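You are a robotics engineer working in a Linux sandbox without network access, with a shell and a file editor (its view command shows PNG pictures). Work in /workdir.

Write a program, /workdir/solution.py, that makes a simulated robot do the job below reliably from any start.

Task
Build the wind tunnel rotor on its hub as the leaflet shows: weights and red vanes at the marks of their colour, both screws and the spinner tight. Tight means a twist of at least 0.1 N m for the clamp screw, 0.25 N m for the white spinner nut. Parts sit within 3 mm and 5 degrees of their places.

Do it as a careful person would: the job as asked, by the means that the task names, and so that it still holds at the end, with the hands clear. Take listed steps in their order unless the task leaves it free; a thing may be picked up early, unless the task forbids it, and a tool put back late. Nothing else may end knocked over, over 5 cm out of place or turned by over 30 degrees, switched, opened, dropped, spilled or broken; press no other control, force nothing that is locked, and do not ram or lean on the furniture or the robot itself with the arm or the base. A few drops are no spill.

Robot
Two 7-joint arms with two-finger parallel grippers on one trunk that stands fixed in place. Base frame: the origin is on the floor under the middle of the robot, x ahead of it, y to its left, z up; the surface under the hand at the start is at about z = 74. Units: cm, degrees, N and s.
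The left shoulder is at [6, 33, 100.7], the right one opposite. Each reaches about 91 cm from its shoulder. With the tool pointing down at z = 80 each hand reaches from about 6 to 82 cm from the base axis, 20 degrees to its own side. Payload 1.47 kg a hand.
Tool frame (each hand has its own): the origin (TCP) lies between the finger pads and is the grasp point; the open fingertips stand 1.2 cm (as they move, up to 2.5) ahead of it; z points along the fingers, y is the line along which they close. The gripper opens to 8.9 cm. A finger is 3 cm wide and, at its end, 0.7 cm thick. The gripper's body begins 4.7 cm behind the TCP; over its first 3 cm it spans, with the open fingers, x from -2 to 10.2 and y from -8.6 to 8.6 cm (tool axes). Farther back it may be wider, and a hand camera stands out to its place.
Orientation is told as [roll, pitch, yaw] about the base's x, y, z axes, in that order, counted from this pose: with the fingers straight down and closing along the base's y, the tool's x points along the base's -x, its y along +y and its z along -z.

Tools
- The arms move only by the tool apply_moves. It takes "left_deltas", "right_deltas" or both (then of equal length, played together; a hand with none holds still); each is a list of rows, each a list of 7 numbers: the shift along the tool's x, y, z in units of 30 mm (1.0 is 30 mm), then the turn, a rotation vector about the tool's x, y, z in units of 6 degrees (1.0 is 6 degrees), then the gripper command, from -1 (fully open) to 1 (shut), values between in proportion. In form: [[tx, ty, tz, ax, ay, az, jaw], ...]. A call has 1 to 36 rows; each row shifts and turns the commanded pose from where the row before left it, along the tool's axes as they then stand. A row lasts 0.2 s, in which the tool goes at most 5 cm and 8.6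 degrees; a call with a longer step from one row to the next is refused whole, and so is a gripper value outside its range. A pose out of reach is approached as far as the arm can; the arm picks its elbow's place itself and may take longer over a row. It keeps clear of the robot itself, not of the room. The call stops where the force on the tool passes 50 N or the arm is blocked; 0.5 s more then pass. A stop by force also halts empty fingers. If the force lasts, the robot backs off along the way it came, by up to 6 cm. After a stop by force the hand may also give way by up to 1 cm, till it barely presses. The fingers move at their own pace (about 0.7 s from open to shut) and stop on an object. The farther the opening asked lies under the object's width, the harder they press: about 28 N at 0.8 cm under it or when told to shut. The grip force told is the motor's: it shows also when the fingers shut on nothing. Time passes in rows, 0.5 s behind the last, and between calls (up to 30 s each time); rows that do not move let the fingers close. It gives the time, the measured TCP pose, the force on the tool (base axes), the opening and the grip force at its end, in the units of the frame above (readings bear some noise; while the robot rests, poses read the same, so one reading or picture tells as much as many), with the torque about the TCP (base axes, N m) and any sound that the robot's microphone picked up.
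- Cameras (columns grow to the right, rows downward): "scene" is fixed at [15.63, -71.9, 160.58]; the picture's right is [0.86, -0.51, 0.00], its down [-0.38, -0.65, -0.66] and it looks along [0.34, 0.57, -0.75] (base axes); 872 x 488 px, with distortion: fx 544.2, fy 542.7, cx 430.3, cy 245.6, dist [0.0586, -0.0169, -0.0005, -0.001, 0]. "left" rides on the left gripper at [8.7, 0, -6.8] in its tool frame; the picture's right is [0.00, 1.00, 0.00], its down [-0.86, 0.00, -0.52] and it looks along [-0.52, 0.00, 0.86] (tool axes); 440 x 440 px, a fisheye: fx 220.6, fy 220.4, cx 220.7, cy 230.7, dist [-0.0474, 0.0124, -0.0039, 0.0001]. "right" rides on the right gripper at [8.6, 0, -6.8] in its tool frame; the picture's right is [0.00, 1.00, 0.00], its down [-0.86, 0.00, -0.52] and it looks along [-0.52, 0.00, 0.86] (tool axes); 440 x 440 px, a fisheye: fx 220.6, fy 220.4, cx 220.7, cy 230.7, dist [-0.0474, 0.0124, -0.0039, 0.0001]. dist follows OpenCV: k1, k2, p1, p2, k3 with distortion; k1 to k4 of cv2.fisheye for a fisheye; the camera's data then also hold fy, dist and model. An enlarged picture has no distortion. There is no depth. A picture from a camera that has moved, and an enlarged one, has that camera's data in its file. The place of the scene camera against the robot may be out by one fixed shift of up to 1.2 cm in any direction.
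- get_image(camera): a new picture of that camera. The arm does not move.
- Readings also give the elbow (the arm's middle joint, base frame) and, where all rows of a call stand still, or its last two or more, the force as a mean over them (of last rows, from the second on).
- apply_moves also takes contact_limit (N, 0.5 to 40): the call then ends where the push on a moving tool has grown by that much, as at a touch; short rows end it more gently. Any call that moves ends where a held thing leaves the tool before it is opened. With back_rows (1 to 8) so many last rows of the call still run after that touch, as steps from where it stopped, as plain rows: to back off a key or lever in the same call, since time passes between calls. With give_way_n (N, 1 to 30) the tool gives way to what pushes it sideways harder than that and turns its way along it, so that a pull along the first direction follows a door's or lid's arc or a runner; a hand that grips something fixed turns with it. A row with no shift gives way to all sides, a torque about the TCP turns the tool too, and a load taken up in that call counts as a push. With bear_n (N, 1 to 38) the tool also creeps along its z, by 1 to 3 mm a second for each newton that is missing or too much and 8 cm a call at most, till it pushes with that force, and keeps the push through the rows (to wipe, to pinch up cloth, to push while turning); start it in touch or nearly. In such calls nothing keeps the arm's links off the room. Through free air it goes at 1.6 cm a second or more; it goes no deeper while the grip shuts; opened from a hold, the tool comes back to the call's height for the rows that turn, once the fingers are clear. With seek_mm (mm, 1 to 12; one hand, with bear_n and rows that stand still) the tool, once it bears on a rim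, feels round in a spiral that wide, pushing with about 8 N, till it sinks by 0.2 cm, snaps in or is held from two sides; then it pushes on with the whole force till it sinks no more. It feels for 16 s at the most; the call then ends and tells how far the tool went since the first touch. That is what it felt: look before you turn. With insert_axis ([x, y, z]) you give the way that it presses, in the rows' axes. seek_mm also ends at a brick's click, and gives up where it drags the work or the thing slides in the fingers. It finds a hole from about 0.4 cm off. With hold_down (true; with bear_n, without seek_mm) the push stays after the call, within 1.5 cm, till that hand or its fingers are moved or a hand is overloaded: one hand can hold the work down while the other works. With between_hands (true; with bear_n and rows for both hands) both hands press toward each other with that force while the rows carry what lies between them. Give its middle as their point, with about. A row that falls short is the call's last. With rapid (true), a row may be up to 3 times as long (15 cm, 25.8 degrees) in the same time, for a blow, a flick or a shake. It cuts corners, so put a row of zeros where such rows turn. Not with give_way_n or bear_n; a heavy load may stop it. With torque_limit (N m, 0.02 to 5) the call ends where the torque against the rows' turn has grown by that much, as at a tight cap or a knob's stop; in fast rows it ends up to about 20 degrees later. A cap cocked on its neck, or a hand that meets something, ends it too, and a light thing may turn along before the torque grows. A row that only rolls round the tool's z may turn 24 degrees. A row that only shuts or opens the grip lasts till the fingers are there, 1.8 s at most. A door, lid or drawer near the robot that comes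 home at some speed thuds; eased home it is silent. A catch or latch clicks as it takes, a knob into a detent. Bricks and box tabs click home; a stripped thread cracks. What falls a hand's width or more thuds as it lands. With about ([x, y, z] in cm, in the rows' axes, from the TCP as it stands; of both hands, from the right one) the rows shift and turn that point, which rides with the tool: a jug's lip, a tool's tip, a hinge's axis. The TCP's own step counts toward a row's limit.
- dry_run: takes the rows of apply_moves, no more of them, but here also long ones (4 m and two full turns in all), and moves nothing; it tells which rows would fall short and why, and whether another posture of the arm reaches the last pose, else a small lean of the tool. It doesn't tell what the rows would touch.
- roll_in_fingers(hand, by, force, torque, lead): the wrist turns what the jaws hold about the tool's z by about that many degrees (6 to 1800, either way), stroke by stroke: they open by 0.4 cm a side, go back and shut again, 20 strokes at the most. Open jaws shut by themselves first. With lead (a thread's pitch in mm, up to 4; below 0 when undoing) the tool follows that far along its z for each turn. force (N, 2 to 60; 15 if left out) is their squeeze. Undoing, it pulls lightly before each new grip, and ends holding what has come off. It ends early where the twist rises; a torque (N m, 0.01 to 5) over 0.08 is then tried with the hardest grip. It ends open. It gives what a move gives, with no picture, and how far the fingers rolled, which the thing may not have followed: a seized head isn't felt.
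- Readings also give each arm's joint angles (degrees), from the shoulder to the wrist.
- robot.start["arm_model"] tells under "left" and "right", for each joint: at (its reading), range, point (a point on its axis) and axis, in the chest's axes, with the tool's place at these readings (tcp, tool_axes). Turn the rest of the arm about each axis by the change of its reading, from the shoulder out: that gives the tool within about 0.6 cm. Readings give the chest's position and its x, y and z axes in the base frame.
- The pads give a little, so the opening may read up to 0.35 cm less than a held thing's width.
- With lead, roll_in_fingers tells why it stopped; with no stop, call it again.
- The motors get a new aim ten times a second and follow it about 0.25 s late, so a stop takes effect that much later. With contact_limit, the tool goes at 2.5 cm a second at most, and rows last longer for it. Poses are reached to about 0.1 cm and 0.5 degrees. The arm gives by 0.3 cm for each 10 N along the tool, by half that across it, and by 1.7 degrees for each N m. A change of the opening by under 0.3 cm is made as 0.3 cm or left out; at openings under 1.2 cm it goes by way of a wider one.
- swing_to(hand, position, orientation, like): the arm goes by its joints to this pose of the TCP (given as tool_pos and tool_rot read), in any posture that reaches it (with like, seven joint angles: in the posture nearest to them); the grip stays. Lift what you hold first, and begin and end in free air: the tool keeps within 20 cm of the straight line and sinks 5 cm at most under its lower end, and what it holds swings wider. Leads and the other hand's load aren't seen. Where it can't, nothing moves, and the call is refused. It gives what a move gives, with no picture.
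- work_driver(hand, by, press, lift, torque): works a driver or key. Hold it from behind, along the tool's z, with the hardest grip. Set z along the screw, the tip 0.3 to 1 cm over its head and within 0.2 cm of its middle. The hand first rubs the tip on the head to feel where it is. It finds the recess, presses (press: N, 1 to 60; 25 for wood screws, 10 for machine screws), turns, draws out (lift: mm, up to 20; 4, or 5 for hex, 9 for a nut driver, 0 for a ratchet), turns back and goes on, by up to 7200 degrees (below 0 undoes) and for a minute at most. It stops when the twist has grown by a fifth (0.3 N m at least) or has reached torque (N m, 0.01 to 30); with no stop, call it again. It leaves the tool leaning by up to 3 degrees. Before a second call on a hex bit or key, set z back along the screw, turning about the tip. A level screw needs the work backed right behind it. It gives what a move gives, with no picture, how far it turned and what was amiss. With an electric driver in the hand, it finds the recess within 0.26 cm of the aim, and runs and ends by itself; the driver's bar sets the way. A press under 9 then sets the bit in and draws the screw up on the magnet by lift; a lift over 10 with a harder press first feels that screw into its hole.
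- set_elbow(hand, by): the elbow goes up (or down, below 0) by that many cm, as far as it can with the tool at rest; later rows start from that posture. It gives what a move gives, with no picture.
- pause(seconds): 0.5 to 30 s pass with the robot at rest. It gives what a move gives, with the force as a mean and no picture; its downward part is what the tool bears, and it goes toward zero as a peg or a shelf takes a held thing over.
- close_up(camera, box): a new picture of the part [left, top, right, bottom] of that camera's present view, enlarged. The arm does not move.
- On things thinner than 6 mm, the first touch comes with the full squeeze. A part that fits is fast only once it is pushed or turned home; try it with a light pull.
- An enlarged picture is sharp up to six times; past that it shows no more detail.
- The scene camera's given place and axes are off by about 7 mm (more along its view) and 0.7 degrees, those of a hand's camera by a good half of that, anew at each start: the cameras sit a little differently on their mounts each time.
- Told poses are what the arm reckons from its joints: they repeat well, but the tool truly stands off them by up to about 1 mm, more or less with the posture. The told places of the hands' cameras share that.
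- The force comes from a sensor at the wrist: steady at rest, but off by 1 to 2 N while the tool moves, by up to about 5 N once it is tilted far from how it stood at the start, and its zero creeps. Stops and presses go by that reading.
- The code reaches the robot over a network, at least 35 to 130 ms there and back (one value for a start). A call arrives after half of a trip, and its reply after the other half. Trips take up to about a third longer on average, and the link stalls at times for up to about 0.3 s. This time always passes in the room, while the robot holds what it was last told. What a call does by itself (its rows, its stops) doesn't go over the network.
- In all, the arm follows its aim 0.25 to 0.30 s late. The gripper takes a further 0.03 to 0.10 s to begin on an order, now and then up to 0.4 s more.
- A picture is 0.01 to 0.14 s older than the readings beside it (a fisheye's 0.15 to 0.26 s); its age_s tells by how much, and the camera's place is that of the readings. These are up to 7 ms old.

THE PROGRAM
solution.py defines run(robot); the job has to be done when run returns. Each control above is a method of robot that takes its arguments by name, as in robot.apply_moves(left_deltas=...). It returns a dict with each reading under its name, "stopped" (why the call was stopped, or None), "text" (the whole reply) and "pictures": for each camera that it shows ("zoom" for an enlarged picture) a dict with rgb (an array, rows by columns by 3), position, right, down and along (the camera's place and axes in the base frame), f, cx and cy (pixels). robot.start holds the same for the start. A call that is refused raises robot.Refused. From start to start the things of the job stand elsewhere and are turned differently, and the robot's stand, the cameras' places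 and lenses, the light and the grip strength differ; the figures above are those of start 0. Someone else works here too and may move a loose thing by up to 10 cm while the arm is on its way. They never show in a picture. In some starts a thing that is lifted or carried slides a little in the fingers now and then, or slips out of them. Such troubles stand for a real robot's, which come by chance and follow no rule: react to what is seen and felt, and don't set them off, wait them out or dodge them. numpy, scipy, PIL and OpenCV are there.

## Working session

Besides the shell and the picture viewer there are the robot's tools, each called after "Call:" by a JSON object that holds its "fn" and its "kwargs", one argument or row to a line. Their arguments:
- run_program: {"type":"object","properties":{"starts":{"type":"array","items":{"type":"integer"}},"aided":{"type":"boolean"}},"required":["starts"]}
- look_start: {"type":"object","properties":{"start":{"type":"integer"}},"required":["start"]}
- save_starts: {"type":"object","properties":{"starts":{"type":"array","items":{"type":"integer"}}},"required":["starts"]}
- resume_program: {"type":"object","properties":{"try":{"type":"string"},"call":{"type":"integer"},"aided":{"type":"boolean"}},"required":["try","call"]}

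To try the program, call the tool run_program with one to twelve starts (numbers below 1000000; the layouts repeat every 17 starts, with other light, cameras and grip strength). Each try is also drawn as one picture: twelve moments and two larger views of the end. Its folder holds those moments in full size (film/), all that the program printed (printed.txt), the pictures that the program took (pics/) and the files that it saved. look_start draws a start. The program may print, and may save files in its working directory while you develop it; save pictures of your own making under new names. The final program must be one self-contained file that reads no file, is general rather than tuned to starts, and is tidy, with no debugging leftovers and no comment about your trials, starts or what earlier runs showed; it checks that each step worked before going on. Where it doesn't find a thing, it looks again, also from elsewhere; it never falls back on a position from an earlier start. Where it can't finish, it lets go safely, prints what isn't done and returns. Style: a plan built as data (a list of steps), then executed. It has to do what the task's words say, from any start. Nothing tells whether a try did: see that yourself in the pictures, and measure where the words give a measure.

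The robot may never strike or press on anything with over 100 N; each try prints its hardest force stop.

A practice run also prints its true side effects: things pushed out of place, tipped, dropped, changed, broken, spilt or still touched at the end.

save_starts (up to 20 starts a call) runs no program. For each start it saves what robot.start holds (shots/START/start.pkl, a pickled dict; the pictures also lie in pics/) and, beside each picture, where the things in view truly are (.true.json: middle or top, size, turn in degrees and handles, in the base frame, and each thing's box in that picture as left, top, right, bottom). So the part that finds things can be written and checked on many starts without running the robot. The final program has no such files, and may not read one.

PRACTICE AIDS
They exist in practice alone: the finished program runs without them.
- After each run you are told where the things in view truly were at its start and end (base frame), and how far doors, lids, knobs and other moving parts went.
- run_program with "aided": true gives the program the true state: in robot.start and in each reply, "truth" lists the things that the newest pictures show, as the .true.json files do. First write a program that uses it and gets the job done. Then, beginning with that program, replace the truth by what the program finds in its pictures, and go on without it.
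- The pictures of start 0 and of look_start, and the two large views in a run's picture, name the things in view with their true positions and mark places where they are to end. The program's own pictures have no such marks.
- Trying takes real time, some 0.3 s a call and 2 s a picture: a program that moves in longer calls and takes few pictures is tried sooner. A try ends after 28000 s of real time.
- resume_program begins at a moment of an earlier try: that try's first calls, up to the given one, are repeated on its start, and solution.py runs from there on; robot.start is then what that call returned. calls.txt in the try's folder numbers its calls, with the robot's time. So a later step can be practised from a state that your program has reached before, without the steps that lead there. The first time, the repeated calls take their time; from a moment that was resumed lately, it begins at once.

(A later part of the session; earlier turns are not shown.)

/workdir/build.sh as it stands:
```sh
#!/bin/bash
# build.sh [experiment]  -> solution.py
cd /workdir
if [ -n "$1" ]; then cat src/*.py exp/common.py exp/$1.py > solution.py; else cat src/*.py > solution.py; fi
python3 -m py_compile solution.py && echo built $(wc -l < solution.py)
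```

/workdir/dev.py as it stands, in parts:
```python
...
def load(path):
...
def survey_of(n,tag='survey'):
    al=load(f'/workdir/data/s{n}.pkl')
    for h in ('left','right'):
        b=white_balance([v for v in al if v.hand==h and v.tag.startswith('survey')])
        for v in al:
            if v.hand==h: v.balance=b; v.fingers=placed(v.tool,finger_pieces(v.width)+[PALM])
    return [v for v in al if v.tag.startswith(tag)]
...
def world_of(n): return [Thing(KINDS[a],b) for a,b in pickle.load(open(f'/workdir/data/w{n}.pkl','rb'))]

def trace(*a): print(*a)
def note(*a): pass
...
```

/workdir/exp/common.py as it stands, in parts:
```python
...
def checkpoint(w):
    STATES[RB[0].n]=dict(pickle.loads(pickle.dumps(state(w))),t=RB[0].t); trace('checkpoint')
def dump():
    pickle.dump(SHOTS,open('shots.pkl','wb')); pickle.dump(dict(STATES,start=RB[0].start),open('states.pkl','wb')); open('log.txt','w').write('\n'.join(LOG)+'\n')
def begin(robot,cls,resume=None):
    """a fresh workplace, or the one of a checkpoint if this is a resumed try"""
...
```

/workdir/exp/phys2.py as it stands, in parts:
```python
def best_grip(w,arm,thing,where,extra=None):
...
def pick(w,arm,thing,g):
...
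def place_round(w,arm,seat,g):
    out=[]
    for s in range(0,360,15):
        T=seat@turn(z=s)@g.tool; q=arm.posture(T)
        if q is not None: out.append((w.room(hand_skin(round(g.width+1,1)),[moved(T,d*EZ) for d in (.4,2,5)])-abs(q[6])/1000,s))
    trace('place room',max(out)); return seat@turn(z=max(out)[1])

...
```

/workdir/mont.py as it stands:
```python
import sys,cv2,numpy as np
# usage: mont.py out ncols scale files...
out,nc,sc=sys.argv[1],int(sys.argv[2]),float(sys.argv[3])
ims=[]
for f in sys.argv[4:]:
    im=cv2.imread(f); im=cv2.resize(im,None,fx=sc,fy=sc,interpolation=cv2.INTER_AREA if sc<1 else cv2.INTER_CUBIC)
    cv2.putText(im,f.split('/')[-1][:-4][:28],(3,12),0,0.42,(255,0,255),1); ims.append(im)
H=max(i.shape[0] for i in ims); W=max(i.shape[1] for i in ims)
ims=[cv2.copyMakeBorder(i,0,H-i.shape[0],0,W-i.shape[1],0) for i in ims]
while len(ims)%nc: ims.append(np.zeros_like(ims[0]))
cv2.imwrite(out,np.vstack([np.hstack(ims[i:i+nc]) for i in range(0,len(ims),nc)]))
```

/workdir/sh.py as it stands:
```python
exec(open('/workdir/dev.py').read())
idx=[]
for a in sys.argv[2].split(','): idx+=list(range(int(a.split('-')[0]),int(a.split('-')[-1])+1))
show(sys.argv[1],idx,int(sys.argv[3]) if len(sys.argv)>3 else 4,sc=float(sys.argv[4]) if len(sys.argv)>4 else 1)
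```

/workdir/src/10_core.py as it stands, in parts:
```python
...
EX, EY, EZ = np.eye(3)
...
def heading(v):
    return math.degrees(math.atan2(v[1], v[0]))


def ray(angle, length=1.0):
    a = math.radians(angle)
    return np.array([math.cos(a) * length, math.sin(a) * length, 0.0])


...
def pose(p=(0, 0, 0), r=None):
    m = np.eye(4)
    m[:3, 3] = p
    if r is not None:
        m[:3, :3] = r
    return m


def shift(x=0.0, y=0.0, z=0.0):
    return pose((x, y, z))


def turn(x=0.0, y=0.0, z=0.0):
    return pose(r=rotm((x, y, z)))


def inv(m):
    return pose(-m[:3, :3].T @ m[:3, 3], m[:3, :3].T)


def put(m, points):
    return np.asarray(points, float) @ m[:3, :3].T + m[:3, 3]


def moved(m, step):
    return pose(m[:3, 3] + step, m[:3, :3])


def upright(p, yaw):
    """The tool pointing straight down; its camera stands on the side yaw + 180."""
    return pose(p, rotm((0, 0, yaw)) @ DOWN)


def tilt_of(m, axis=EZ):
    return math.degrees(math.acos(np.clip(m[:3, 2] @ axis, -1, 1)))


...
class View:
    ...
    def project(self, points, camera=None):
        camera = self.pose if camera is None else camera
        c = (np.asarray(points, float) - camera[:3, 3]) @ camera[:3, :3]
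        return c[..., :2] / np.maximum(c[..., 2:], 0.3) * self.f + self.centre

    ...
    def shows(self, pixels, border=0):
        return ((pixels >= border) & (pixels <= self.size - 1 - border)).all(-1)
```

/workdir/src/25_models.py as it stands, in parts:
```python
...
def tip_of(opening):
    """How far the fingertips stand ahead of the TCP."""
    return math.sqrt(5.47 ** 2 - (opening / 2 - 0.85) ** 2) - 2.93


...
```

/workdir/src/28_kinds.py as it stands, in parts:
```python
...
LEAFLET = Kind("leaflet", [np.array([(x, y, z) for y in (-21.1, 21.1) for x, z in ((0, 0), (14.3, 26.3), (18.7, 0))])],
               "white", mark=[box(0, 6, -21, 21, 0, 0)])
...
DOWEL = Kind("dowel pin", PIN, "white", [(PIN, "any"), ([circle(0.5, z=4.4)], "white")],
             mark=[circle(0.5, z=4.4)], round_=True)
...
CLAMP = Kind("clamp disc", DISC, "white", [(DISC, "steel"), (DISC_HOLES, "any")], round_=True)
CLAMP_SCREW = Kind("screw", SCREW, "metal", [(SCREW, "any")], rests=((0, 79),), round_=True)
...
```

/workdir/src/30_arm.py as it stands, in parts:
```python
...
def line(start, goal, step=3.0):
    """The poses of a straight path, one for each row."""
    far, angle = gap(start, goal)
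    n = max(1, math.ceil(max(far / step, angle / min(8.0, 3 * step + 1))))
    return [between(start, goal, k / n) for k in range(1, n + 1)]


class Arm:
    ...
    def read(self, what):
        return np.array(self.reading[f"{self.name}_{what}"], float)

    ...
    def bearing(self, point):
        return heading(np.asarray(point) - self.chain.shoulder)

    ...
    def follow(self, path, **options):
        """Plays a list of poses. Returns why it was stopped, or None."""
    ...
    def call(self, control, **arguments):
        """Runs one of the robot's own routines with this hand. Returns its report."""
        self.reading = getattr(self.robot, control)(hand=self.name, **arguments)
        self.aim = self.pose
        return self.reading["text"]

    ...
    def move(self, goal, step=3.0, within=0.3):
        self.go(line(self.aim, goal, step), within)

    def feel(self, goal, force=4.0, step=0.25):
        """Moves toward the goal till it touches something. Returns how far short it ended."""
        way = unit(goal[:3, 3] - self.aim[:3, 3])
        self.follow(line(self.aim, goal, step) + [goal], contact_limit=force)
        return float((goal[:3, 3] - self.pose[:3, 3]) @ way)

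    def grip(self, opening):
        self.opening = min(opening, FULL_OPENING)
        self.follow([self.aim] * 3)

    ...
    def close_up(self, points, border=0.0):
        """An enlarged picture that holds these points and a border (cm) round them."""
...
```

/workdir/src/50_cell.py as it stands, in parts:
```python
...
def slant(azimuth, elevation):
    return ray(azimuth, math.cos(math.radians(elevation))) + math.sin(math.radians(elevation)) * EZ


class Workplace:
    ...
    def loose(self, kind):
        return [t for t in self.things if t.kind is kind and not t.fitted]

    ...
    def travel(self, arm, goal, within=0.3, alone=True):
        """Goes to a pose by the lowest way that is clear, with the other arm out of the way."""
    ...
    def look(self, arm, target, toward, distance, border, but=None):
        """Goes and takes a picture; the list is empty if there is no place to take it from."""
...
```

Call:
{"fn": "resume_program", "kwargs": {
  "try": "010_start0",
  "call": 203
}}

```text
start 0: the program ran to its end; ended at 432 s after 47 calls; force stops 0; side effects: none; picture: runs/011_start0/film.png
truly, at the start (base frame, cm): brass balance weight middle [32.3, 41.5, 75.4], turned -33.0 degrees; brass balance weight middle [36.3, 12.9, 76.0], turned -51.0 degrees; blue balance weight middle [37.5, 31.7, 75.4], turned 97.0 degrees; blue balance weight middle [38.9, 9.6, 76.0], turned -51.0 degrees; steel dowel pin middle [49.7, 24.7, 76.2], turned -67.0 degrees; steel dowel pin middle [36.9, 18.8, 76.8], turned -51.0 degrees; black rotor vane middle [58.2, -33.3, 76.6], turned -76.0 degrees; black rotor vane middle [70.4, -30.3, 76.6], turned -76.0 degrees; red gauge vane middle [43.5, -16.6, 75.1], turned 77.0 degrees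; black rotor vane middle [62.2, -32.3, 76.6], turned -76.0 degrees; black rotor vane middle [74.5, -29.3, 76.6], turned -76.0 degrees; black rotor vane middle [54.1, -34.3, 76.6], turned -76.0 degrees; red gauge vane middle [67.1, -3.5, 75.1], turned 136.0 degrees; black rotor vane middle [45.5, -27.4, 75.1], turned 14.0 degrees; rotor clamp disc middle [61.4, 15.4, 75.0], turned 8.0 degrees; yellow power ring middle [47.4, 31.1, 74.9], turned 30.0 degrees
truly, at the end (base frame, cm): brass balance weight middle [57.6, -8.0, 80.4], turned -94.0 degrees; brass balance weight middle [52.6, -9.3, 80.4], turned -112.0 degrees; blue balance weight middle [56.3, -3.1, 80.4], turned 4.0 degrees; blue balance weight middle [51.4, -4.3, 80.4], turned -52.0 degrees; steel dowel pin middle [51.1, -7.2, 81.9], turned -77.0 degrees; steel dowel pin middle [58.0, -5.4, 81.2], turned -55.0 degrees; black rotor vane middle [58.2, -33.3, 76.6], turned -76.0 degrees; black rotor vane middle [70.4, -30.3, 76.6], turned -76.0 degrees; red gauge vane middle [43.5, -16.6, 75.1], turned 77.0 degrees; black rotor vane middle [62.2, -32.3, 76.6], turned -76.0 degrees; black rotor vane middle [74.5, -29.3, 76.6], turned -76.0 degrees; black rotor vane middle [54.1, -34.3, 76.6], turned -76.0 degrees; red gauge vane middle [67.1, -3.5, 75.1], turned 136.0 degrees; black rotor vane middle [45.5, -27.4, 75.1], turned 14.0 degrees; rotor clamp disc middle [61.4, 15.4, 75.0], turned 8.0 degrees; yellow power ring middle [47.4, 31.1, 74.9], turned 30.0 degrees
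[206 358s r117 p1] hover dowel pin [ 0.12 -0.12  0.  ] 0.00 0.65
[208 362s r119 p1] short -0.00
[209 363s r120 p1] width 1.19
[212 367s r124 p2] inhand [-0.11  0.01  0.  ] [ 0.03  0.01 -0.  ] 0.70
[212 367s r124 p2] place room (np.float64(0.3564666946381294), 270)
[215 375s r132 p2] short 1.65
[216 377s r134 p2] bear 6 0.44 [0.6 0.  6.4]
[217 379s r137 p2] bear 10 0.70 [0.1 0.8 8.6]
[218 382s r140 p2] bear 15 1.41 [-0.3  0.9 10.9]
[219 384s r142 p2] bear 20 1.71 [-2.5  4.  18.7]
[220 386s r145 p2] bear 25 2.45 [-2.1  4.  22.5]
[221 388s r147 p2] bear 30 3.18 [-4.5  6.  30.6]
[222 390s r150 p2] bear 36 3.18 [-6.5  7.5 35.1]
[227 395s r155 p4] checkpoint
[230 400s r159 p5] hover dowel pin [-0.03 -0.    0.  ] 0.00 0.78
[232 404s r161 p5] short 0.07
[233 406s r163 p5] width 1.19
[236 410s r166 p6] inhand [-0.05  0.01  0.  ] [-0.03  0.01  0.07] 0.66
[236 410s r167 p6] place room (np.float64(0.3680284422219319), 315)
[240 418s r175 p6] short 1.84
[241 421s r178 p6] bear 30 1.76 [-0.3  4.1 22.2]
[242 423s r180 p6] bear 30 2.02 [-4.1  8.1 28.9]
[247 428s r186 p8] checkpoint
[250 432s r189 p9] disc [0.94 0.81 0.8  0.78 0.78 0.78 0.78 0.8  0.81 0.8  0.82 0.81 0.78 0.78 0.78 0.78 0.79 0.8 ]
[250 432s r189 p9] [61.41 15.26 74.  ] 7.49
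[250 432s r189 p9] checkpoint
```

```bash
cd /workdir && python3 sh.py 011_start0 1-3,5-8 4 0.75; grep "#21[5-9]\|#22[0-6]\|#24[0-5]" runs/011_start0/log.txt | sed 's/left joints allow.*//' | cut -c1-260
```

```text
   #215 apply l 11 {'contact_limit': 4} p[57.97, -5.53, 85.92] r[0.1, 0.2, 156.2] F[1.0, -0.5, 0.5] T[0.06, 0.07, -0.01] w1.19 g27.9 q[27, 41, 14, 77, -10, 63, 18] stopped in row 6 (left hand): the force on the tool changed by as much as was asked; the command
   #216 apply l 8 {'bear_n': 6} p[57.96, -5.54, 85.83] r[0.2, 0.4, 156.2] F[0.6, 0.0, 6.4] T[0.11, 0.12, -0.01] w1.19 g27.9 q[27, 41, 14, 77, -10, 62, 18]  
   #217 apply l 8 {'bear_n': 10} p[58.01, -5.56, 85.57] r[0.1, 0.2, 156.2] F[0.1, 0.8, 8.6] T[0.09, 0.16, -0.01] w1.19 g27.4 q[27, 42, 14, 77, -11, 62, 18]  
   #218 apply l 8 {'bear_n': 15} p[58.08, -5.57, 84.86] r[0.1, 0.4, 156.2] F[-0.3, 0.9, 10.9] T[0.13, 0.15, -0.02] w1.19 g28.0 q[27, 42, 14, 77, -11, 61, 19]  
   #219 apply l 8 {'bear_n': 20} p[58.13, -5.57, 84.56] r[0.0, 0.7, 156.3] F[-2.5, 4.0, 18.7] T[0.22, 0.18, 0.0] w1.19 g28.1 q[27, 42, 14, 78, -11, 61, 19]  
   #220 apply l 8 {'bear_n': 25} p[58.25, -5.65, 83.82] r[0.0, 0.8, 156.3] F[-2.1, 4.0, 22.5] T[0.28, 0.23, 0.0] w1.19 g27.6 q[27, 43, 14, 78, -11, 60, 19]  
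   #221 apply l 8 {'bear_n': 30} p[58.37, -5.69, 83.09] r[0.1, 0.7, 156.3] F[-4.5, 6.0, 30.6] T[0.35, 0.49, -0.02] w1.19 g27.5 q[27, 44, 14, 77, -11, 59, 19]  
   #222 apply l 8 {'bear_n': 36} p[58.38, -5.69, 83.09] r[0.1, 0.6, 156.3] F[-6.5, 7.5, 35.1] T[0.43, 0.58, -0.03] w1.19 g27.0 q[27, 44, 14, 77, -11, 59, 19]  
   #224 apply l 3 {'contact_limit': 1} p[58.39, -5.69, 83.09] r[0.1, 0.4, 156.3] F[-1.2, 0.8, 1.0] T[0.12, 0.17, 0.0] w1.19 g28.1 q[27, 44, 14, 77, -11, 60, 19] stopped in row 2 (left hand): the force on the tool changed by as much as was asked; the commanded 
   #225 apply l 3 {} p[58.58, -5.61, 83.08] r[0.0, 0.5, 156.4] F[2.7, 1.5, 1.9] T[0.05, 0.09, -0.01] w1.77 g0.0 q[27, 44, 14, 77, -11, 60, 19]  
   #226 apply l 6 {} p[58.41, -5.73, 90.05] r[0.1, 0.5, 156.2] F[0.9, -0.3, -0.3] T[0.04, 0.13, -0.01] w1.77 g0.1 q[27, 40, 14, 72, -10, 68, 18]  
   #240 apply l 11 {'contact_limit': 4} p[50.92, -7.24, 86.11] r[0.2, 0.2, 156.5] F[1.1, -0.7, 0.0] T[0.08, 0.12, -0.01] w1.19 g28.3 q[28, 32, 17, 92, -10, 57, 25] stopped in row 5 (left hand): the force on the tool changed by as much as was asked; the command
   #241 apply l 8 {'bear_n': 30} p[51.34, -7.43, 84.51] r[0.0, 0.9, 156.3] F[-0.3, 4.1, 22.2] T[0.29, 0.14, -0.04] w1.19 g27.7 q[29, 34, 16, 92, -11, 55, 25]  
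   #242 apply l 8 {'bear_n': 30} p[51.37, -7.41, 84.25] r[0.2, 1.1, 156.2] F[-4.1, 8.1, 28.9] T[0.23, 0.17, -0.05] w1.19 g27.7 q[29, 34, 16, 92, -11, 54, 25]  
   #244 apply l 3 {'contact_limit': 1} p[51.36, -7.4, 84.25] r[0.2, 1.2, 156.3] F[-1.3, 1.8, 1.6] T[0.06, 0.07, -0.01] w1.19 g27.6 q[29, 34, 16, 93, -11, 54, 25] stopped in row 2 (left hand): the force on the tool changed by as much as was asked; the commanded
   #245 apply l 3 {} p[51.35, -7.4, 84.27] r[0.3, 1.3, 156.2] F[0.7, -0.7, 0.3] T[0.08, 0.13, -0.02] w1.77 g0.2 q[29, 34, 16, 93, -11, 54, 25]  
```

View /workdir/v/a.png

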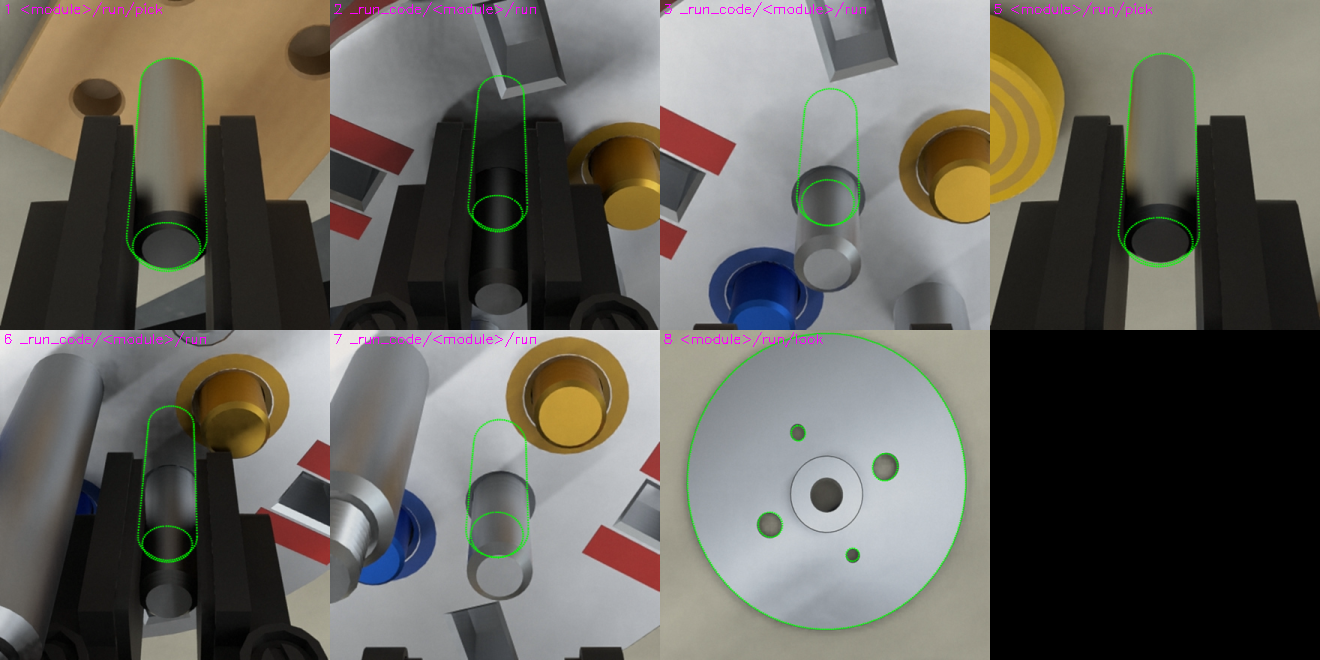

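```bash
cd /workdir && cat exp/proto.txt > exp/phys2.py && cat >> exp/phys2.py <<'E'
def run(robot):
    w=begin(robot,Workplace,'011_start0'); L,R=w.arms
    try:
        L.opening=0
        for i,h in enumerate([ray(157.5,3.6),ray(-22.5,3.6)]):
            p=put(L.hub,h); T=upright(p+(2.8+tip_of(0))*EZ,heading(p-L.hub[:3,3])+(0,180)[i])
            w.travel(L,moved(T,2.5*EZ),.1); trace('short',L.feel(moved(T,-.5*EZ),3)-.5)
            before=0
            for n in (10,16,22,28,36):
                g=moved(L.aim,ray(L.bearing(p),-.018*(n-before))); before=n
                L.follow([g]*6,bear_n=n); trace('bear',n,(L.pose-T)[:3,3],L.read('force'))
            L.follow([moved(L.aim,.5*EZ)],contact_limit=1); L.aim=L.pose; trace('rest',(L.pose-T)[:3,3],L.read('force'))
            L.move(moved(L.aim,7*EZ),1.5)
        checkpoint(w)
        t=w.loose(CLAMP)[0]
        seat=L.hub@turn(z=67.5)@shift(z=1.4)
        r,g=best_grip(w,L,t,t.where,seat); trace('room',r); pick(w,L,t,g)
        T=seat@inv(L.hold)
        w.travel(L,moved(T,9*EZ)); L.move(moved(T,7*EZ),within=.06)
        v=L.close_up(put(L.pose@L.hold,CLAMP.corners),1.0); note([v],CLAMP,L.pose@L.hold)
        for i in range(2):
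            s=L.feel(moved(T,-.4*EZ),5,.4)-.4; trace('disc',s,L.read('force'),(L.pose-T)[:2,3])
            if s<.2: break
            L.follow([L.aim]*3,bear_n=8,seek_mm=3); L.aim=L.pose; trace('seek',(L.pose-T)[:3,3],L.read('force'))
        v=L.close_up(put(L.pose@L.hold,CLAMP.corners),1.0); note([v],CLAMP,L.pose@L.hold)
        t.where=L.pose@L.hold; L.grip(L.width+1.0); L.load=None; t.fitted=True
        L.move(moved(L.aim,9*EZ),1.5); v=L.close_up(put(t.where,CLAMP.corners),1.0); note([v],CLAMP,seat)
        checkpoint(w)
        for t in w.loose(CLAMP_SCREW):
            trace('screw',t.where[:3,3],tilt_of(t.where))
            for el in (90,35):
                vs=w.look(L,t.middle,slant(L.bearing(t.middle)+60,el),16,1.5,[t]); note(vs,CLAMP_SCREW,t.where)
        h=put(seat,(3.6,0,.2))
        for el in (80,35):
            w.look(L,h,slant(heading(h-seat[:3,3]),el),17,2,None)
        checkpoint(w)
    finally:
        dump(); print('\n'.join(l for l in LOG if l[0]=='['))
E
./build.sh phys2
```

```text
built 1411
```

Call:
{"fn": "resume_program", "kwargs": {
  "try": "011_start0",
  "call": 250
}}

```text
start 0: the program ran to its end; ended at 534 s after 60 calls; force stops 0; side effects: none; picture: runs/012_start0/film.png
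truly, at the start (base frame, cm): brass balance weight middle [32.3, 41.5, 75.4], turned -33.0 degrees; brass balance weight middle [36.3, 12.9, 76.0], turned -51.0 degrees; blue balance weight middle [37.5, 31.7, 75.4], turned 97.0 degrees; blue balance weight middle [38.9, 9.6, 76.0], turned -51.0 degrees; steel dowel pin middle [49.7, 24.7, 76.2], turned -67.0 degrees; steel dowel pin middle [36.9, 18.8, 76.8], turned -51.0 degrees; black rotor vane middle [58.2, -33.3, 76.6], turned -76.0 degrees; black rotor vane middle [70.4, -30.3, 76.6], turned -76.0 degrees; red gauge vane middle [43.5, -16.6, 75.1], turned 77.0 degrees; black rotor vane middle [62.2, -32.3, 76.6], turned -76.0 degrees; black rotor vane middle [74.5, -29.3, 76.6], turned -76.0 degrees; black rotor vane middle [54.1, -34.3, 76.6], turned -76.0 degrees; red gauge vane middle [67.1, -3.5, 75.1], turned 136.0 degrees; black rotor vane middle [45.5, -27.4, 75.1], turned 14.0 degrees; rotor clamp disc middle [61.4, 15.4, 75.0], turned 8.0 degrees; yellow power ring middle [47.4, 31.1, 74.9], turned 30.0 degrees
truly, at the end (base frame, cm): brass balance weight middle [57.6, -8.0, 80.4], turned -94.0 degrees; brass balance weight middle [52.6, -9.3, 80.4], turned -112.0 degrees; blue balance weight middle [56.3, -3.1, 80.4], turned 4.0 degrees; steel dowel pin middle [51.0, -7.2, 81.8], turned -77.0 degrees; steel dowel pin middle [57.9, -5.3, 81.2], turned -55.0 degrees; black rotor vane middle [58.2, -33.3, 76.6], turned -76.0 degrees; black rotor vane middle [70.4, -30.3, 76.6], turned -76.0 degrees; red gauge vane middle [43.5, -16.6, 75.1], turned 77.0 degrees; black rotor vane middle [62.2, -32.3, 76.6], turned -76.0 degrees; black rotor vane middle [74.5, -29.3, 76.6], turned -76.0 degrees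; black rotor vane middle [54.1, -34.3, 76.6], turned -76.0 degrees; red gauge vane middle [67.1, -3.5, 75.1], turned 136.0 degrees; black rotor vane middle [45.5, -27.4, 75.1], turned 14.0 degrees; rotor clamp disc middle [54.5, -6.2, 83.0], turned 104.0 degrees; yellow power ring middle [47.4, 31.1, 74.9], turned 30.0 degrees; green radio ring middle [48.6, 43.9, 74.7], turned 17.0 degrees
[252 439s r71 p0] short 0.74
[253 441s r73 p0] bear 10 [-0.02 -0.05  0.72] [-0.3  1.3 10.5]
[254 443s r75 p0] bear 16 [-0.05 -0.06  0.72] [-1.9  1.1 17.1]
[255 445s r77 p0] bear 22 [-0.07 -0.06  0.71] [-2.7  2.3 22.6]
[256 447s r79 p0] bear 28 [-0.09 -0.06  0.69] [-3.6  3.8 27.9]
[257 449s r81 p0] bear 36 [-0.11 -0.06  0.62] [-5.5  5.7 35.1]
[258 450s r82 p0] rest [-0.03 -0.09  0.68] [ 1.2 -0.5  1.6]
[263 459s r88 p0] short 0.02
[264 461s r90 p0] bear 10 [-0.03 -0.01  0.01] [-1.8  2.  10.6]
[265 463s r92 p0] bear 16 [-0.05 -0.    0.  ] [-1.5  0.9 15.3]
[266 465s r94 p0] bear 22 [-0.05 -0.    0.  ] [-4.8  3.7 22.5]
[267 466s r97 p0] bear 28 [-0.06  0.01  0.  ] [-5.8  4.6 27.6]
[268 468s r99 p0] bear 36 [-0.11  0.03 -0.02] [-6.5  5.5 36. ]
[269 469s r100 p0] rest [-0.04 -0.01  0.03] [ 0.5 -0.1  1.6]
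[271 472s r102 p0] checkpoint
[271 472s r102 p0] room 0.97
[275 478s r106 p1] hover clamp disc [-0.08  0.04  0.  ] 0.39 0.91
[278 483s r109 p1] short 0.07
[279 485s r112 p1] width 3.77
[282 489s r117 p2] inhand [-0.02  0.02  0.  ] [-0.02 -0.05  0.07] 0.86
[286 499s r129 p3] disc 1.76 [ 0.9 -0.6 -3.3] [0.03 0.01]
[287 504s r136 p3] seek [0.   0.06 0.08] [ 0.8 -0.5 -1.6]
[288 505s r137 p3] disc 0.09 [ 0.8 -0.6 -2.9] [0.07 0.03]
[292 508s r141 p5] checkpoint
[292 508s r141 p5] screw [42.16 12.15 74.9 ] 0.00
[298 517s r148 p7] screw [39.53 15.45 74.9 ] 0.00
[310 534s r160 p11] checkpoint
```

```bash
cd /workdir && python3 sh.py 012_start0 2-4,5-10 5 0.6; cat exp/proto.txt > exp/phys3.py && cat >> exp/phys3.py <<'E'
def tr(robot,name):
    r=robot.get_image(camera='left'); trace([(t['centre'],t['tilt']) for t in r['truth'] if name in t['name']])
def run(robot):
    w=begin(robot,Workplace,'012_start0'); L,R=w.arms
    try:
        p=put(L.hub,ray(157.5,3.6)); T=upright(p+(2.0+tip_of(1.2))*EZ,heading(p-L.hub[:3,3]))
        L.opening=2.4; w.travel(L,moved(T,5*EZ),.06); tr(robot,'pin'); v=L.close_up(p+1.5*EZ,2.5); note([v],DOWEL,pose(p-EZ))
        L.move(T,1,.05); F0=L.read('force'); L.grip(0); trace('gripped',L.width,L.read('force')-F0)
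        def step(dz):
            F=L.read('force')-F0
            L.follow([moved(L.aim,np.r_[F[:2]*.012,dz])]*2); trace('s',(L.pose-T)[:3,3],L.read('force')-F0,L.read('wrist_torque'))
        for i in range(9): step(-.2) if (L.read('force')-F0)[2]<22 else None
        tr(robot,'pin')
        for i in range(16): step(.22)
        tr(robot,'pin')
    finally:
        dump(); print('\n'.join(l for l in LOG if l[0]=='['))
E
./build.sh phys3
```

```text
built 1390
```

View /workdir/v/a.png

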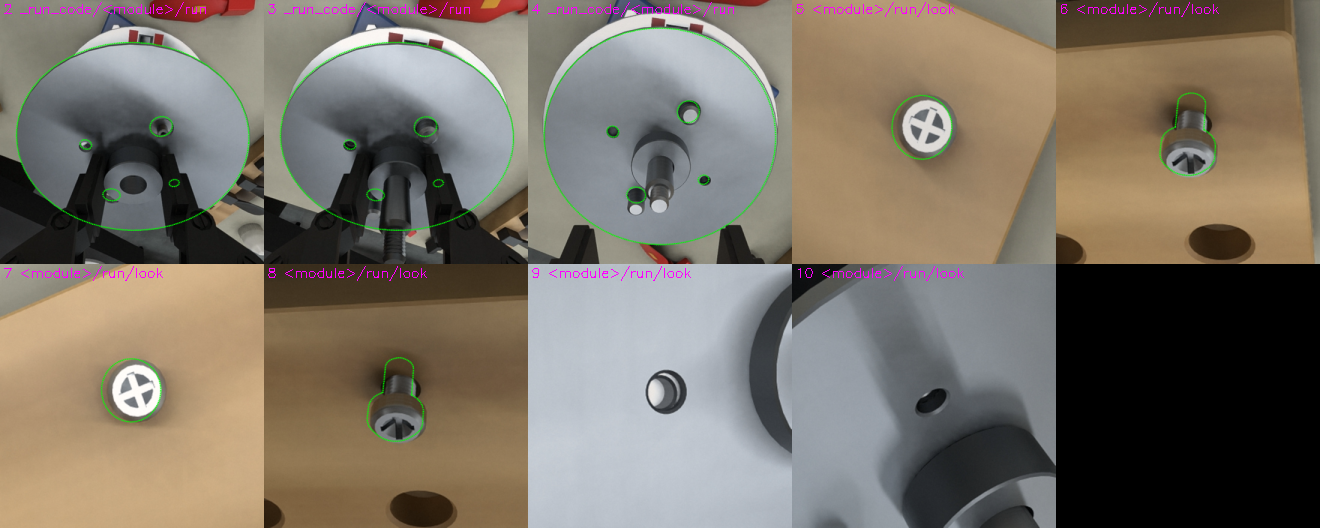

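Call:
{"fn": "resume_program", "kwargs": {
  "try": "012_start0",
  "call": 271,
  "aided": true
}}

```text
start 0: the program ran to its end; ended at 508 s after 35 calls; force stops 0; side effects: rig pin0 is still touched; picture: runs/013_start0/film.png
truly, at the start (base frame, cm): brass balance weight middle [32.3, 41.5, 75.4], turned -33.0 degrees; brass balance weight middle [36.3, 12.9, 76.0], turned -51.0 degrees; blue balance weight middle [37.5, 31.7, 75.4], turned 97.0 degrees; blue balance weight middle [38.9, 9.6, 76.0], turned -51.0 degrees; steel dowel pin middle [49.7, 24.7, 76.2], turned -67.0 degrees; steel dowel pin middle [36.9, 18.8, 76.8], turned -51.0 degrees; black rotor vane middle [58.2, -33.3, 76.6], turned -76.0 degrees; black rotor vane middle [70.4, -30.3, 76.6], turned -76.0 degrees; red gauge vane middle [43.5, -16.6, 75.1], turned 77.0 degrees; black rotor vane middle [62.2, -32.3, 76.6], turned -76.0 degrees; black rotor vane middle [74.5, -29.3, 76.6], turned -76.0 degrees; black rotor vane middle [54.1, -34.3, 76.6], turned -76.0 degrees; red gauge vane middle [67.1, -3.5, 75.1], turned 136.0 degrees; black rotor vane middle [45.5, -27.4, 75.1], turned 14.0 degrees; rotor clamp disc middle [61.4, 15.4, 75.0], turned 8.0 degrees; yellow power ring middle [47.4, 31.1, 74.9], turned 30.0 degrees
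truly, at the end (base frame, cm): brass balance weight middle [57.6, -8.0, 80.4], turned -94.0 degrees; brass balance weight middle [52.6, -9.3, 80.4], turned -112.0 degrees; blue balance weight middle [56.3, -3.1, 80.4], turned 4.0 degrees; blue balance weight middle [51.4, -4.3, 80.4], turned -52.0 degrees; steel dowel pin middle [51.2, -7.2, 83.8], turned -80.0 degrees; steel dowel pin middle [57.9, -5.4, 81.2], turned -55.0 degrees; black rotor vane middle [58.2, -33.3, 76.6], turned -76.0 degrees; black rotor vane middle [70.4, -30.3, 76.6], turned -76.0 degrees; red gauge vane middle [43.5, -16.6, 75.1], turned 77.0 degrees; black rotor vane middle [62.2, -32.3, 76.6], turned -76.0 degrees; black rotor vane middle [74.5, -29.3, 76.6], turned -76.0 degrees; black rotor vane middle [54.1, -34.3, 76.6], turned -76.0 degrees; red gauge vane middle [67.1, -3.5, 75.1], turned 136.0 degrees; black rotor vane middle [45.5, -27.4, 75.1], turned 14.0 degrees; rotor clamp disc middle [61.4, 15.4, 75.0], turned 8.0 degrees; yellow power ring middle [47.4, 31.1, 74.9], turned 30.0 degrees
[275 478s r40 p0] [([51.0, -7.2, 81.8], 4), ([57.9, -5.4, 81.2], 1)]
[278 482s r44 p1] gripped 1.19 [ 0.5 -0.8  0.9]
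[279 483s r45 p1] s [ 0.01 -0.02  0.01] [-1.   0.7  3.9] [ 0.1   0.16 -0.02]
[280 484s r46 p1] s [ 0.01 -0.02  0.01] [-2.2  1.8  6.9] [ 0.16  0.2  -0.03]
[281 485s r47 p1] s [ 0.02 -0.02  0.  ] [-3.5  2.9 10. ] [ 0.22  0.24 -0.02]
[282 486s r48 p1] s [ 0.01 -0.02  0.  ] [-3.1  2.9 12.4] [ 0.24  0.25 -0.01]
[283 487s r49 p1] s [ 0.07 -0.04 -0.04] [-2.8  2.9 14.7] [ 0.26  0.22 -0.01]
[284 488s r50 p1] s [ 0.11 -0.04 -0.07] [-3.2  3.8 17. ] [ 0.28  0.23 -0.01]
[285 489s r52 p1] s [ 0.1  -0.03 -0.1 ] [-3.7  4.2 19.5] [ 0.31  0.21 -0.01]
[286 490s r53 p1] s [ 0.12  0.01 -0.18] [-2.1  3.5 19.5] [ 0.27  0.18 -0.02]
[287 491s r54 p1] s [ 0.11  0.02 -0.33] [-2.2  3.3 20.1] [ 0.27  0.19 -0.01]
[287 491s r55 p1] [([51.0, -7.1, 81.8], 4), ([57.9, -5.4, 81.2], 1)]
[288 492s r56 p1] s [ 0.09  0.05 -0.35] [ 0.7  1.  16.6] [ 0.16  0.1  -0.01]
[289 493s r57 p1] s [ 0.09  0.05 -0.35] [ 1.   0.  12.6] [ 0.13  0.04 -0.01]
[290 494s r58 p1] s [ 0.09  0.05 -0.35] [ 2.4 -1.1  9.6] [ 0.06  0.02 -0.01]
[291 496s r59 p1] s [ 0.09  0.06 -0.35] [ 3.6 -2.5  6.4] [ 0.03 -0.05 -0.01]
[292 496s r60 p1] s [ 0.09  0.07 -0.35] [ 4.8 -3.6  3.3] [-0.04 -0.08  0.  ]
[293 498s r61 p1] s [ 0.08  0.06 -0.36] [ 4.8 -3.8 -0.1] [-0.07 -0.06 -0.01]
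[294 499s r63 p1] s [ 0.08  0.07 -0.36] [ 4.7 -4.1  0. ] [-0.08 -0.05  0.01]
[295 500s r64 p1] s [ 0.08  0.07 -0.36] [ 3.9 -3.7 -0.1] [-0.09 -0.04  0.02]
[296 501s r65 p1] s [ 0.06  0.08 -0.35] [ 3.4 -3.5 -2.1] [-0.1  -0.02  0.01]
[297 502s r66 p1] s [ 0.05  0.08 -0.35] [ 4.1 -4.3 -5.3] [-0.11 -0.05  0.02]
[298 503s r67 p1] s [ 0.04  0.07 -0.33] [ 3.7 -3.1 -7.5] [-0.07 -0.04  0.01]
[299 504s r68 p1] s [ 0.01  0.06 -0.3 ] [ 3.1 -4.2 -9.9] [-0.08 -0.01  0.  ]
[300 505s r69 p1] s [ 0.26 -0.04  0.97] [-0.6  0.  -1.8] [ 0.09  0.05 -0.01]
[301 506s r70 p1] s [ 0.18 -0.13  1.29] [-0.2 -0.1 -0.6] [ 0.1   0.09 -0.02]
[302 507s r72 p1] s [ 0.19 -0.13  1.51] [ 0.   0.1 -0.4] [ 0.07  0.13 -0.01]
[303 508s r73 p1] s [ 0.19 -0.13  1.68] [-0.2  0.2 -0.6] [ 0.07  0.1  -0.02]
[303 508s r73 p1] [([51.2, -7.2, 83.8], 1), ([57.9, -5.4, 81.2], 1)]
```

```bash
cd /workdir && cat exp/proto.txt > exp/phys3.py && cat >> exp/phys3.py <<'E'
def tr(robot,name):
    r=robot.get_image(camera='left'); trace([(t['centre'],t['tilt']) for t in r['truth'] if name in t['name'] and t['centre'][2]>80])
def run(robot):
    w=begin(robot,Workplace,'010_start0'); L,R=w.arms
    try:
        for i,h in enumerate([ray(-22.5,3.6),ray(157.5,3.6)]):
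            t=w.loose(DOWEL)[0]; r,g=best_grip(w,L,t,t.where); pick(w,L,t,g)
            seat=place_round(w,L,L.hub@pose(h),g); T=seat@inv(L.hold)
            w.travel(L,moved(T,2*EZ)); L.move(moved(T,.3*EZ),within=.05); F0=L.read('force'); tr(robot,'pin'); trace(seat[:3,3])
            down=-EZ-ray(L.bearing(T[:3,3]),.28)
            if i==0:
                for j in range(18):
                    F=L.read('force')-F0
                    if F[2]>17: break
                    L.follow([moved(L.aim,np.r_[F[:2]*.025,-.2])]*2); trace('s',(L.pose-T)[:3,3],L.read('force')-F0)
            else:
                trace(L.follow(line(L.aim,moved(T,-3*EZ),.12),give_way_n=1.5)); trace('s',(L.pose-T)[:3,3],L.read('force')-F0); L.aim=L.pose
            tr(robot,'pin')
            L.follow([moved(L.aim,.5*EZ)],contact_limit=1); L.aim=L.pose
            t.where=L.pose@L.hold; L.grip(L.width+.6); L.load=None; t.fitted=True
            L.move(moved(L.aim,7*EZ),1.5); tr(robot,'pin'); checkpoint(w)
    finally:
        dump(); print('\n'.join(l for l in LOG if l[0]=='['))
E
./build.sh phys3
```

```text
built 1396
```

Call:
{"fn": "resume_program", "kwargs": {
  "try": "010_start0",
  "call": 203,
  "aided": true
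}}

```text
start 0: the program ran to its end; ended at 430 s after 55 calls; force stops 0; side effects: none; picture: runs/014_start0/film.png
truly, at the start (base frame, cm): brass balance weight middle [32.3, 41.5, 75.4], turned -33.0 degrees; brass balance weight middle [36.3, 12.9, 76.0], turned -51.0 degrees; blue balance weight middle [37.5, 31.7, 75.4], turned 97.0 degrees; blue balance weight middle [38.9, 9.6, 76.0], turned -51.0 degrees; steel dowel pin middle [49.7, 24.7, 76.2], turned -67.0 degrees; steel dowel pin middle [36.9, 18.8, 76.8], turned -51.0 degrees; black rotor vane middle [58.2, -33.3, 76.6], turned -76.0 degrees; black rotor vane middle [70.4, -30.3, 76.6], turned -76.0 degrees; red gauge vane middle [43.5, -16.6, 75.1], turned 77.0 degrees; black rotor vane middle [62.2, -32.3, 76.6], turned -76.0 degrees; black rotor vane middle [74.5, -29.3, 76.6], turned -76.0 degrees; black rotor vane middle [54.1, -34.3, 76.6], turned -76.0 degrees; red gauge vane middle [67.1, -3.5, 75.1], turned 136.0 degrees; black rotor vane middle [45.5, -27.4, 75.1], turned 14.0 degrees; rotor clamp disc middle [61.4, 15.4, 75.0], turned 8.0 degrees; yellow power ring middle [47.4, 31.1, 74.9], turned 30.0 degrees
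truly, at the end (base frame, cm): brass balance weight middle [57.5, -8.1, 80.4], turned -94.0 degrees; brass balance weight middle [52.6, -9.3, 80.4], turned -112.0 degrees; blue balance weight middle [56.3, -3.1, 80.4], turned 4.0 degrees; blue balance weight middle [51.4, -4.3, 80.4], turned -52.0 degrees; steel dowel pin middle [51.0, -7.1, 81.2], turned -62.0 degrees; steel dowel pin middle [57.9, -5.4, 81.2], turned -39.0 degrees; black rotor vane middle [58.2, -33.3, 76.6], turned -76.0 degrees; black rotor vane middle [70.4, -30.3, 76.6], turned -76.0 degrees; red gauge vane middle [43.5, -16.6, 75.1], turned 77.0 degrees; black rotor vane middle [62.2, -32.3, 76.6], turned -76.0 degrees; black rotor vane middle [74.5, -29.3, 76.6], turned -76.0 degrees; black rotor vane middle [54.1, -34.3, 76.6], turned -76.0 degrees; red gauge vane middle [67.1, -3.5, 75.1], turned 136.0 degrees; black rotor vane middle [45.5, -27.4, 75.1], turned 14.0 degrees; rotor clamp disc middle [61.4, 15.4, 75.0], turned 8.0 degrees; yellow power ring middle [47.4, 31.1, 74.9], turned 30.0 degrees
[206 358s r4 p1] hover dowel pin [ 0.1  -0.11  0.  ] 0.00 0.66
[210 364s r8 p1] short -0.00
[211 365s r9 p1] width 1.19
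[214 369s r13 p2] inhand [-0.1  -0.03  0.  ] [ 0.   -0.04 -0.  ] 0.72
[214 369s r13 p2] place room (np.float64(0.9721970399700551), 285)
[216 375s r21 p2] [([57.8, -5.3, 83.1], 1)]
[216 375s r21 p2] [57.89 -5.51 80.53]
[217 376s r22 p2] s [-0.01  0.02  0.11] [-0.1  0.1  0.1]
[218 378s r23 p2] s [ 0.   -0.   -0.12] [0.1 0.2 0.2]
[219 378s r24 p2] s [ 0.06 -0.   -0.25] [ 1.2 -0.2  1.1]
[220 380s r25 p2] s [ 0.06 -0.   -0.25] [0.  0.8 3.7]
[221 381s r26 p2] s [ 0.1  -0.02 -0.29] [-0.5  1.2  5.8]
[222 382s r28 p2] s [ 0.1   0.02 -0.55] [ 0.2 -0.5  5.4]
[223 383s r29 p2] s [ 0.09  0.02 -0.55] [-0.1  0.6  7.4]
[224 384s r30 p2] s [ 0.11 -0.02 -0.64] [-0.5  0.7  8.8]
[225 385s r31 p2] s [ 0.14 -0.   -0.78] [-1.1  0.4  9.1]
[226 386s r32 p2] s [ 0.12 -0.03 -0.88] [0.1 0.5 9.9]
[227 387s r33 p2] s [ 0.13  0.01 -0.98] [-0.7  0.4 11.5]
[228 388s r34 p2] s [ 0.13  0.01 -1.19] [-0.6  1.3 11.8]
[229 389s r35 p2] s [ 0.16 -0.01 -1.32] [-1.4  0.8 11.8]
[230 390s r36 p2] s [ 0.14  0.01 -1.51] [ 0.2  0.5 11.3]
[231 391s r37 p2] s [ 0.13  0.04 -1.58] [-1.2  0.2 13.8]
[232 392s r38 p2] s [ 0.13  0.04 -1.58] [-2.1  2.4 16.8]
[233 393s r39 p2] s [ 0.12  0.05 -1.59] [-1.6  1.  18.9]
[233 393s r40 p2] [([58.0, -5.4, 81.2], 0)]
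[236 398s r44 p2] [([57.9, -5.4, 81.2], 0)]
[236 398s r44 p2] checkpoint
[239 403s r48 p3] hover dowel pin [-0.02 -0.02  0.  ] 0.00 0.81
[241 407s r51 p3] short 0.05
[242 409s r52 p3] width 1.19
[245 413s r57 p4] inhand [-0.06 -0.05 -0.  ] [-0.03 -0.07  0.05] 0.61
[245 413s r57 p4] place room (np.float64(0.9669232702612077), 330)
[248 419s r65 p4] [([50.9, -7.1, 83.0], 1), ([57.9, -5.4, 81.2], 0)]
[248 419s r65 p4] [50.89 -7.21 80.53]
[249 426s r72 p4] None
[249 426s r72 p4] s [ 0.2  -0.04 -1.6 ] [ 0.5  0.2 18.5]
[249 426s r73 p4] [([51.0, -7.1, 81.2], 2), ([57.9, -5.4, 81.2], 0)]
[252 430s r77 p4] [([51.0, -7.1, 81.2], 2), ([57.9, -5.4, 81.2], 0)]
[252 430s r77 p4] checkpoint
```

```bash
cd /workdir
ls v runs/00[1345]_start0/pics | head -90 | tr '\n' ' '
```

```text
runs/001_start0/pics: 001_zoom.png 002_zoom.png 003_zoom.png 004_zoom.png 005_zoom.png 006_zoom.png 007_zoom.png 008_zoom.png 009_zoom.png 010_zoom.png 011_zoom.png 012_zoom.png 013_zoom.png 014_zoom.png  runs/005_start0/pics: 000_left.json 000_left.png 000_right.json 000_right.png 000_scene.json 000_scene.png 066_zoom.json 066_zoom.png 069_zoom.json 069_zoom.png 072_zoom.json 072_zoom.png 074_zoom.json 074_zoom.png 077_zoom.json 077_zoom.png 081_zoom.json 081_zoom.png 085_zoom.json 085_zoom.png 086_zoom.json 086_zoom.png 088_zoom.json 088_zoom.png 089_zoom.json 089_zoom.png 092_zoom.json 092_zoom.png 093_zoom.json 093_zoom.png 097_zoom.json 097_zoom.png 098_zoom.json 098_zoom.png 100_zoom.json 100_zoom.png 101_zoom.json 101_zoom.png 105_zoom.json 105_zoom.png 106_zoom.json 106_zoom.png 108_zoom.json 108_zoom.png 109_zoom.json 109_zoom.png 112_zoom.json 112_zoom.png 113_zoom.json 113_zoom.png 115_zoom.json 115_zoom.png 116_zoom.json 116_zoom.png 120_zoom.json 120_zoom.png 122_zoom.json 122_zoom.png 125_zoom.json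 125_zoom.png 128_zoom.json 128_zoom.png 130_zoom.json 130_zoom.png 132_zoom.json 132_zoom.png 134_zoom.json 134_zoom.png 137_zoom.json 137_zoom.png 139_zoom.json 139_zoom.png 141_zoom.json 
```

```bash
cd /workdir && cat > t10.py <<'E'
exec(open('dev.py').read())
best=[]
for n in (0,1,2,3):
    t=[t for t in world_of(n) if t.kind is LEAFLET][0]
    c=put(t.where,[(14.3,21,26.3),(14.3,-21,26.3),(0,-21,0),(0,21,0)])
    for v in load(f'data/s{n}.pkl'):
        p=v.project(c)
        if v.shows(p,-15).all(): best.append((cv2.contourArea(np.float32(p)),n,v,p))
a,n,v,p=max(best,key=lambda b:b[0]); print(a,n,v.tag)
H=cv2.getPerspectiveTransform(np.float32(p),np.float32([(0,0),(700,0),(700,500),(0,500)]))
cv2.imwrite('v/a.png',cv2.warpPerspective(v.rgb,H,(700,500),flags=cv2.INTER_CUBIC)[:,:,::-1])
E
python3 t10.py; python3 mont.py v/b.png 5 0.3 runs/001_start0/pics/0*.png
```

```text
Traceback (most recent call last):
  File "/workdir/t10.py", line 9, in <module>
    a,n,v,p=max(best,key=lambda b:b[0]); print(a,n,v.tag)
            ~~~^^^^^^^^^^^^^^^^^^^^^^^^
ValueError: max() iterable argument is empty
```

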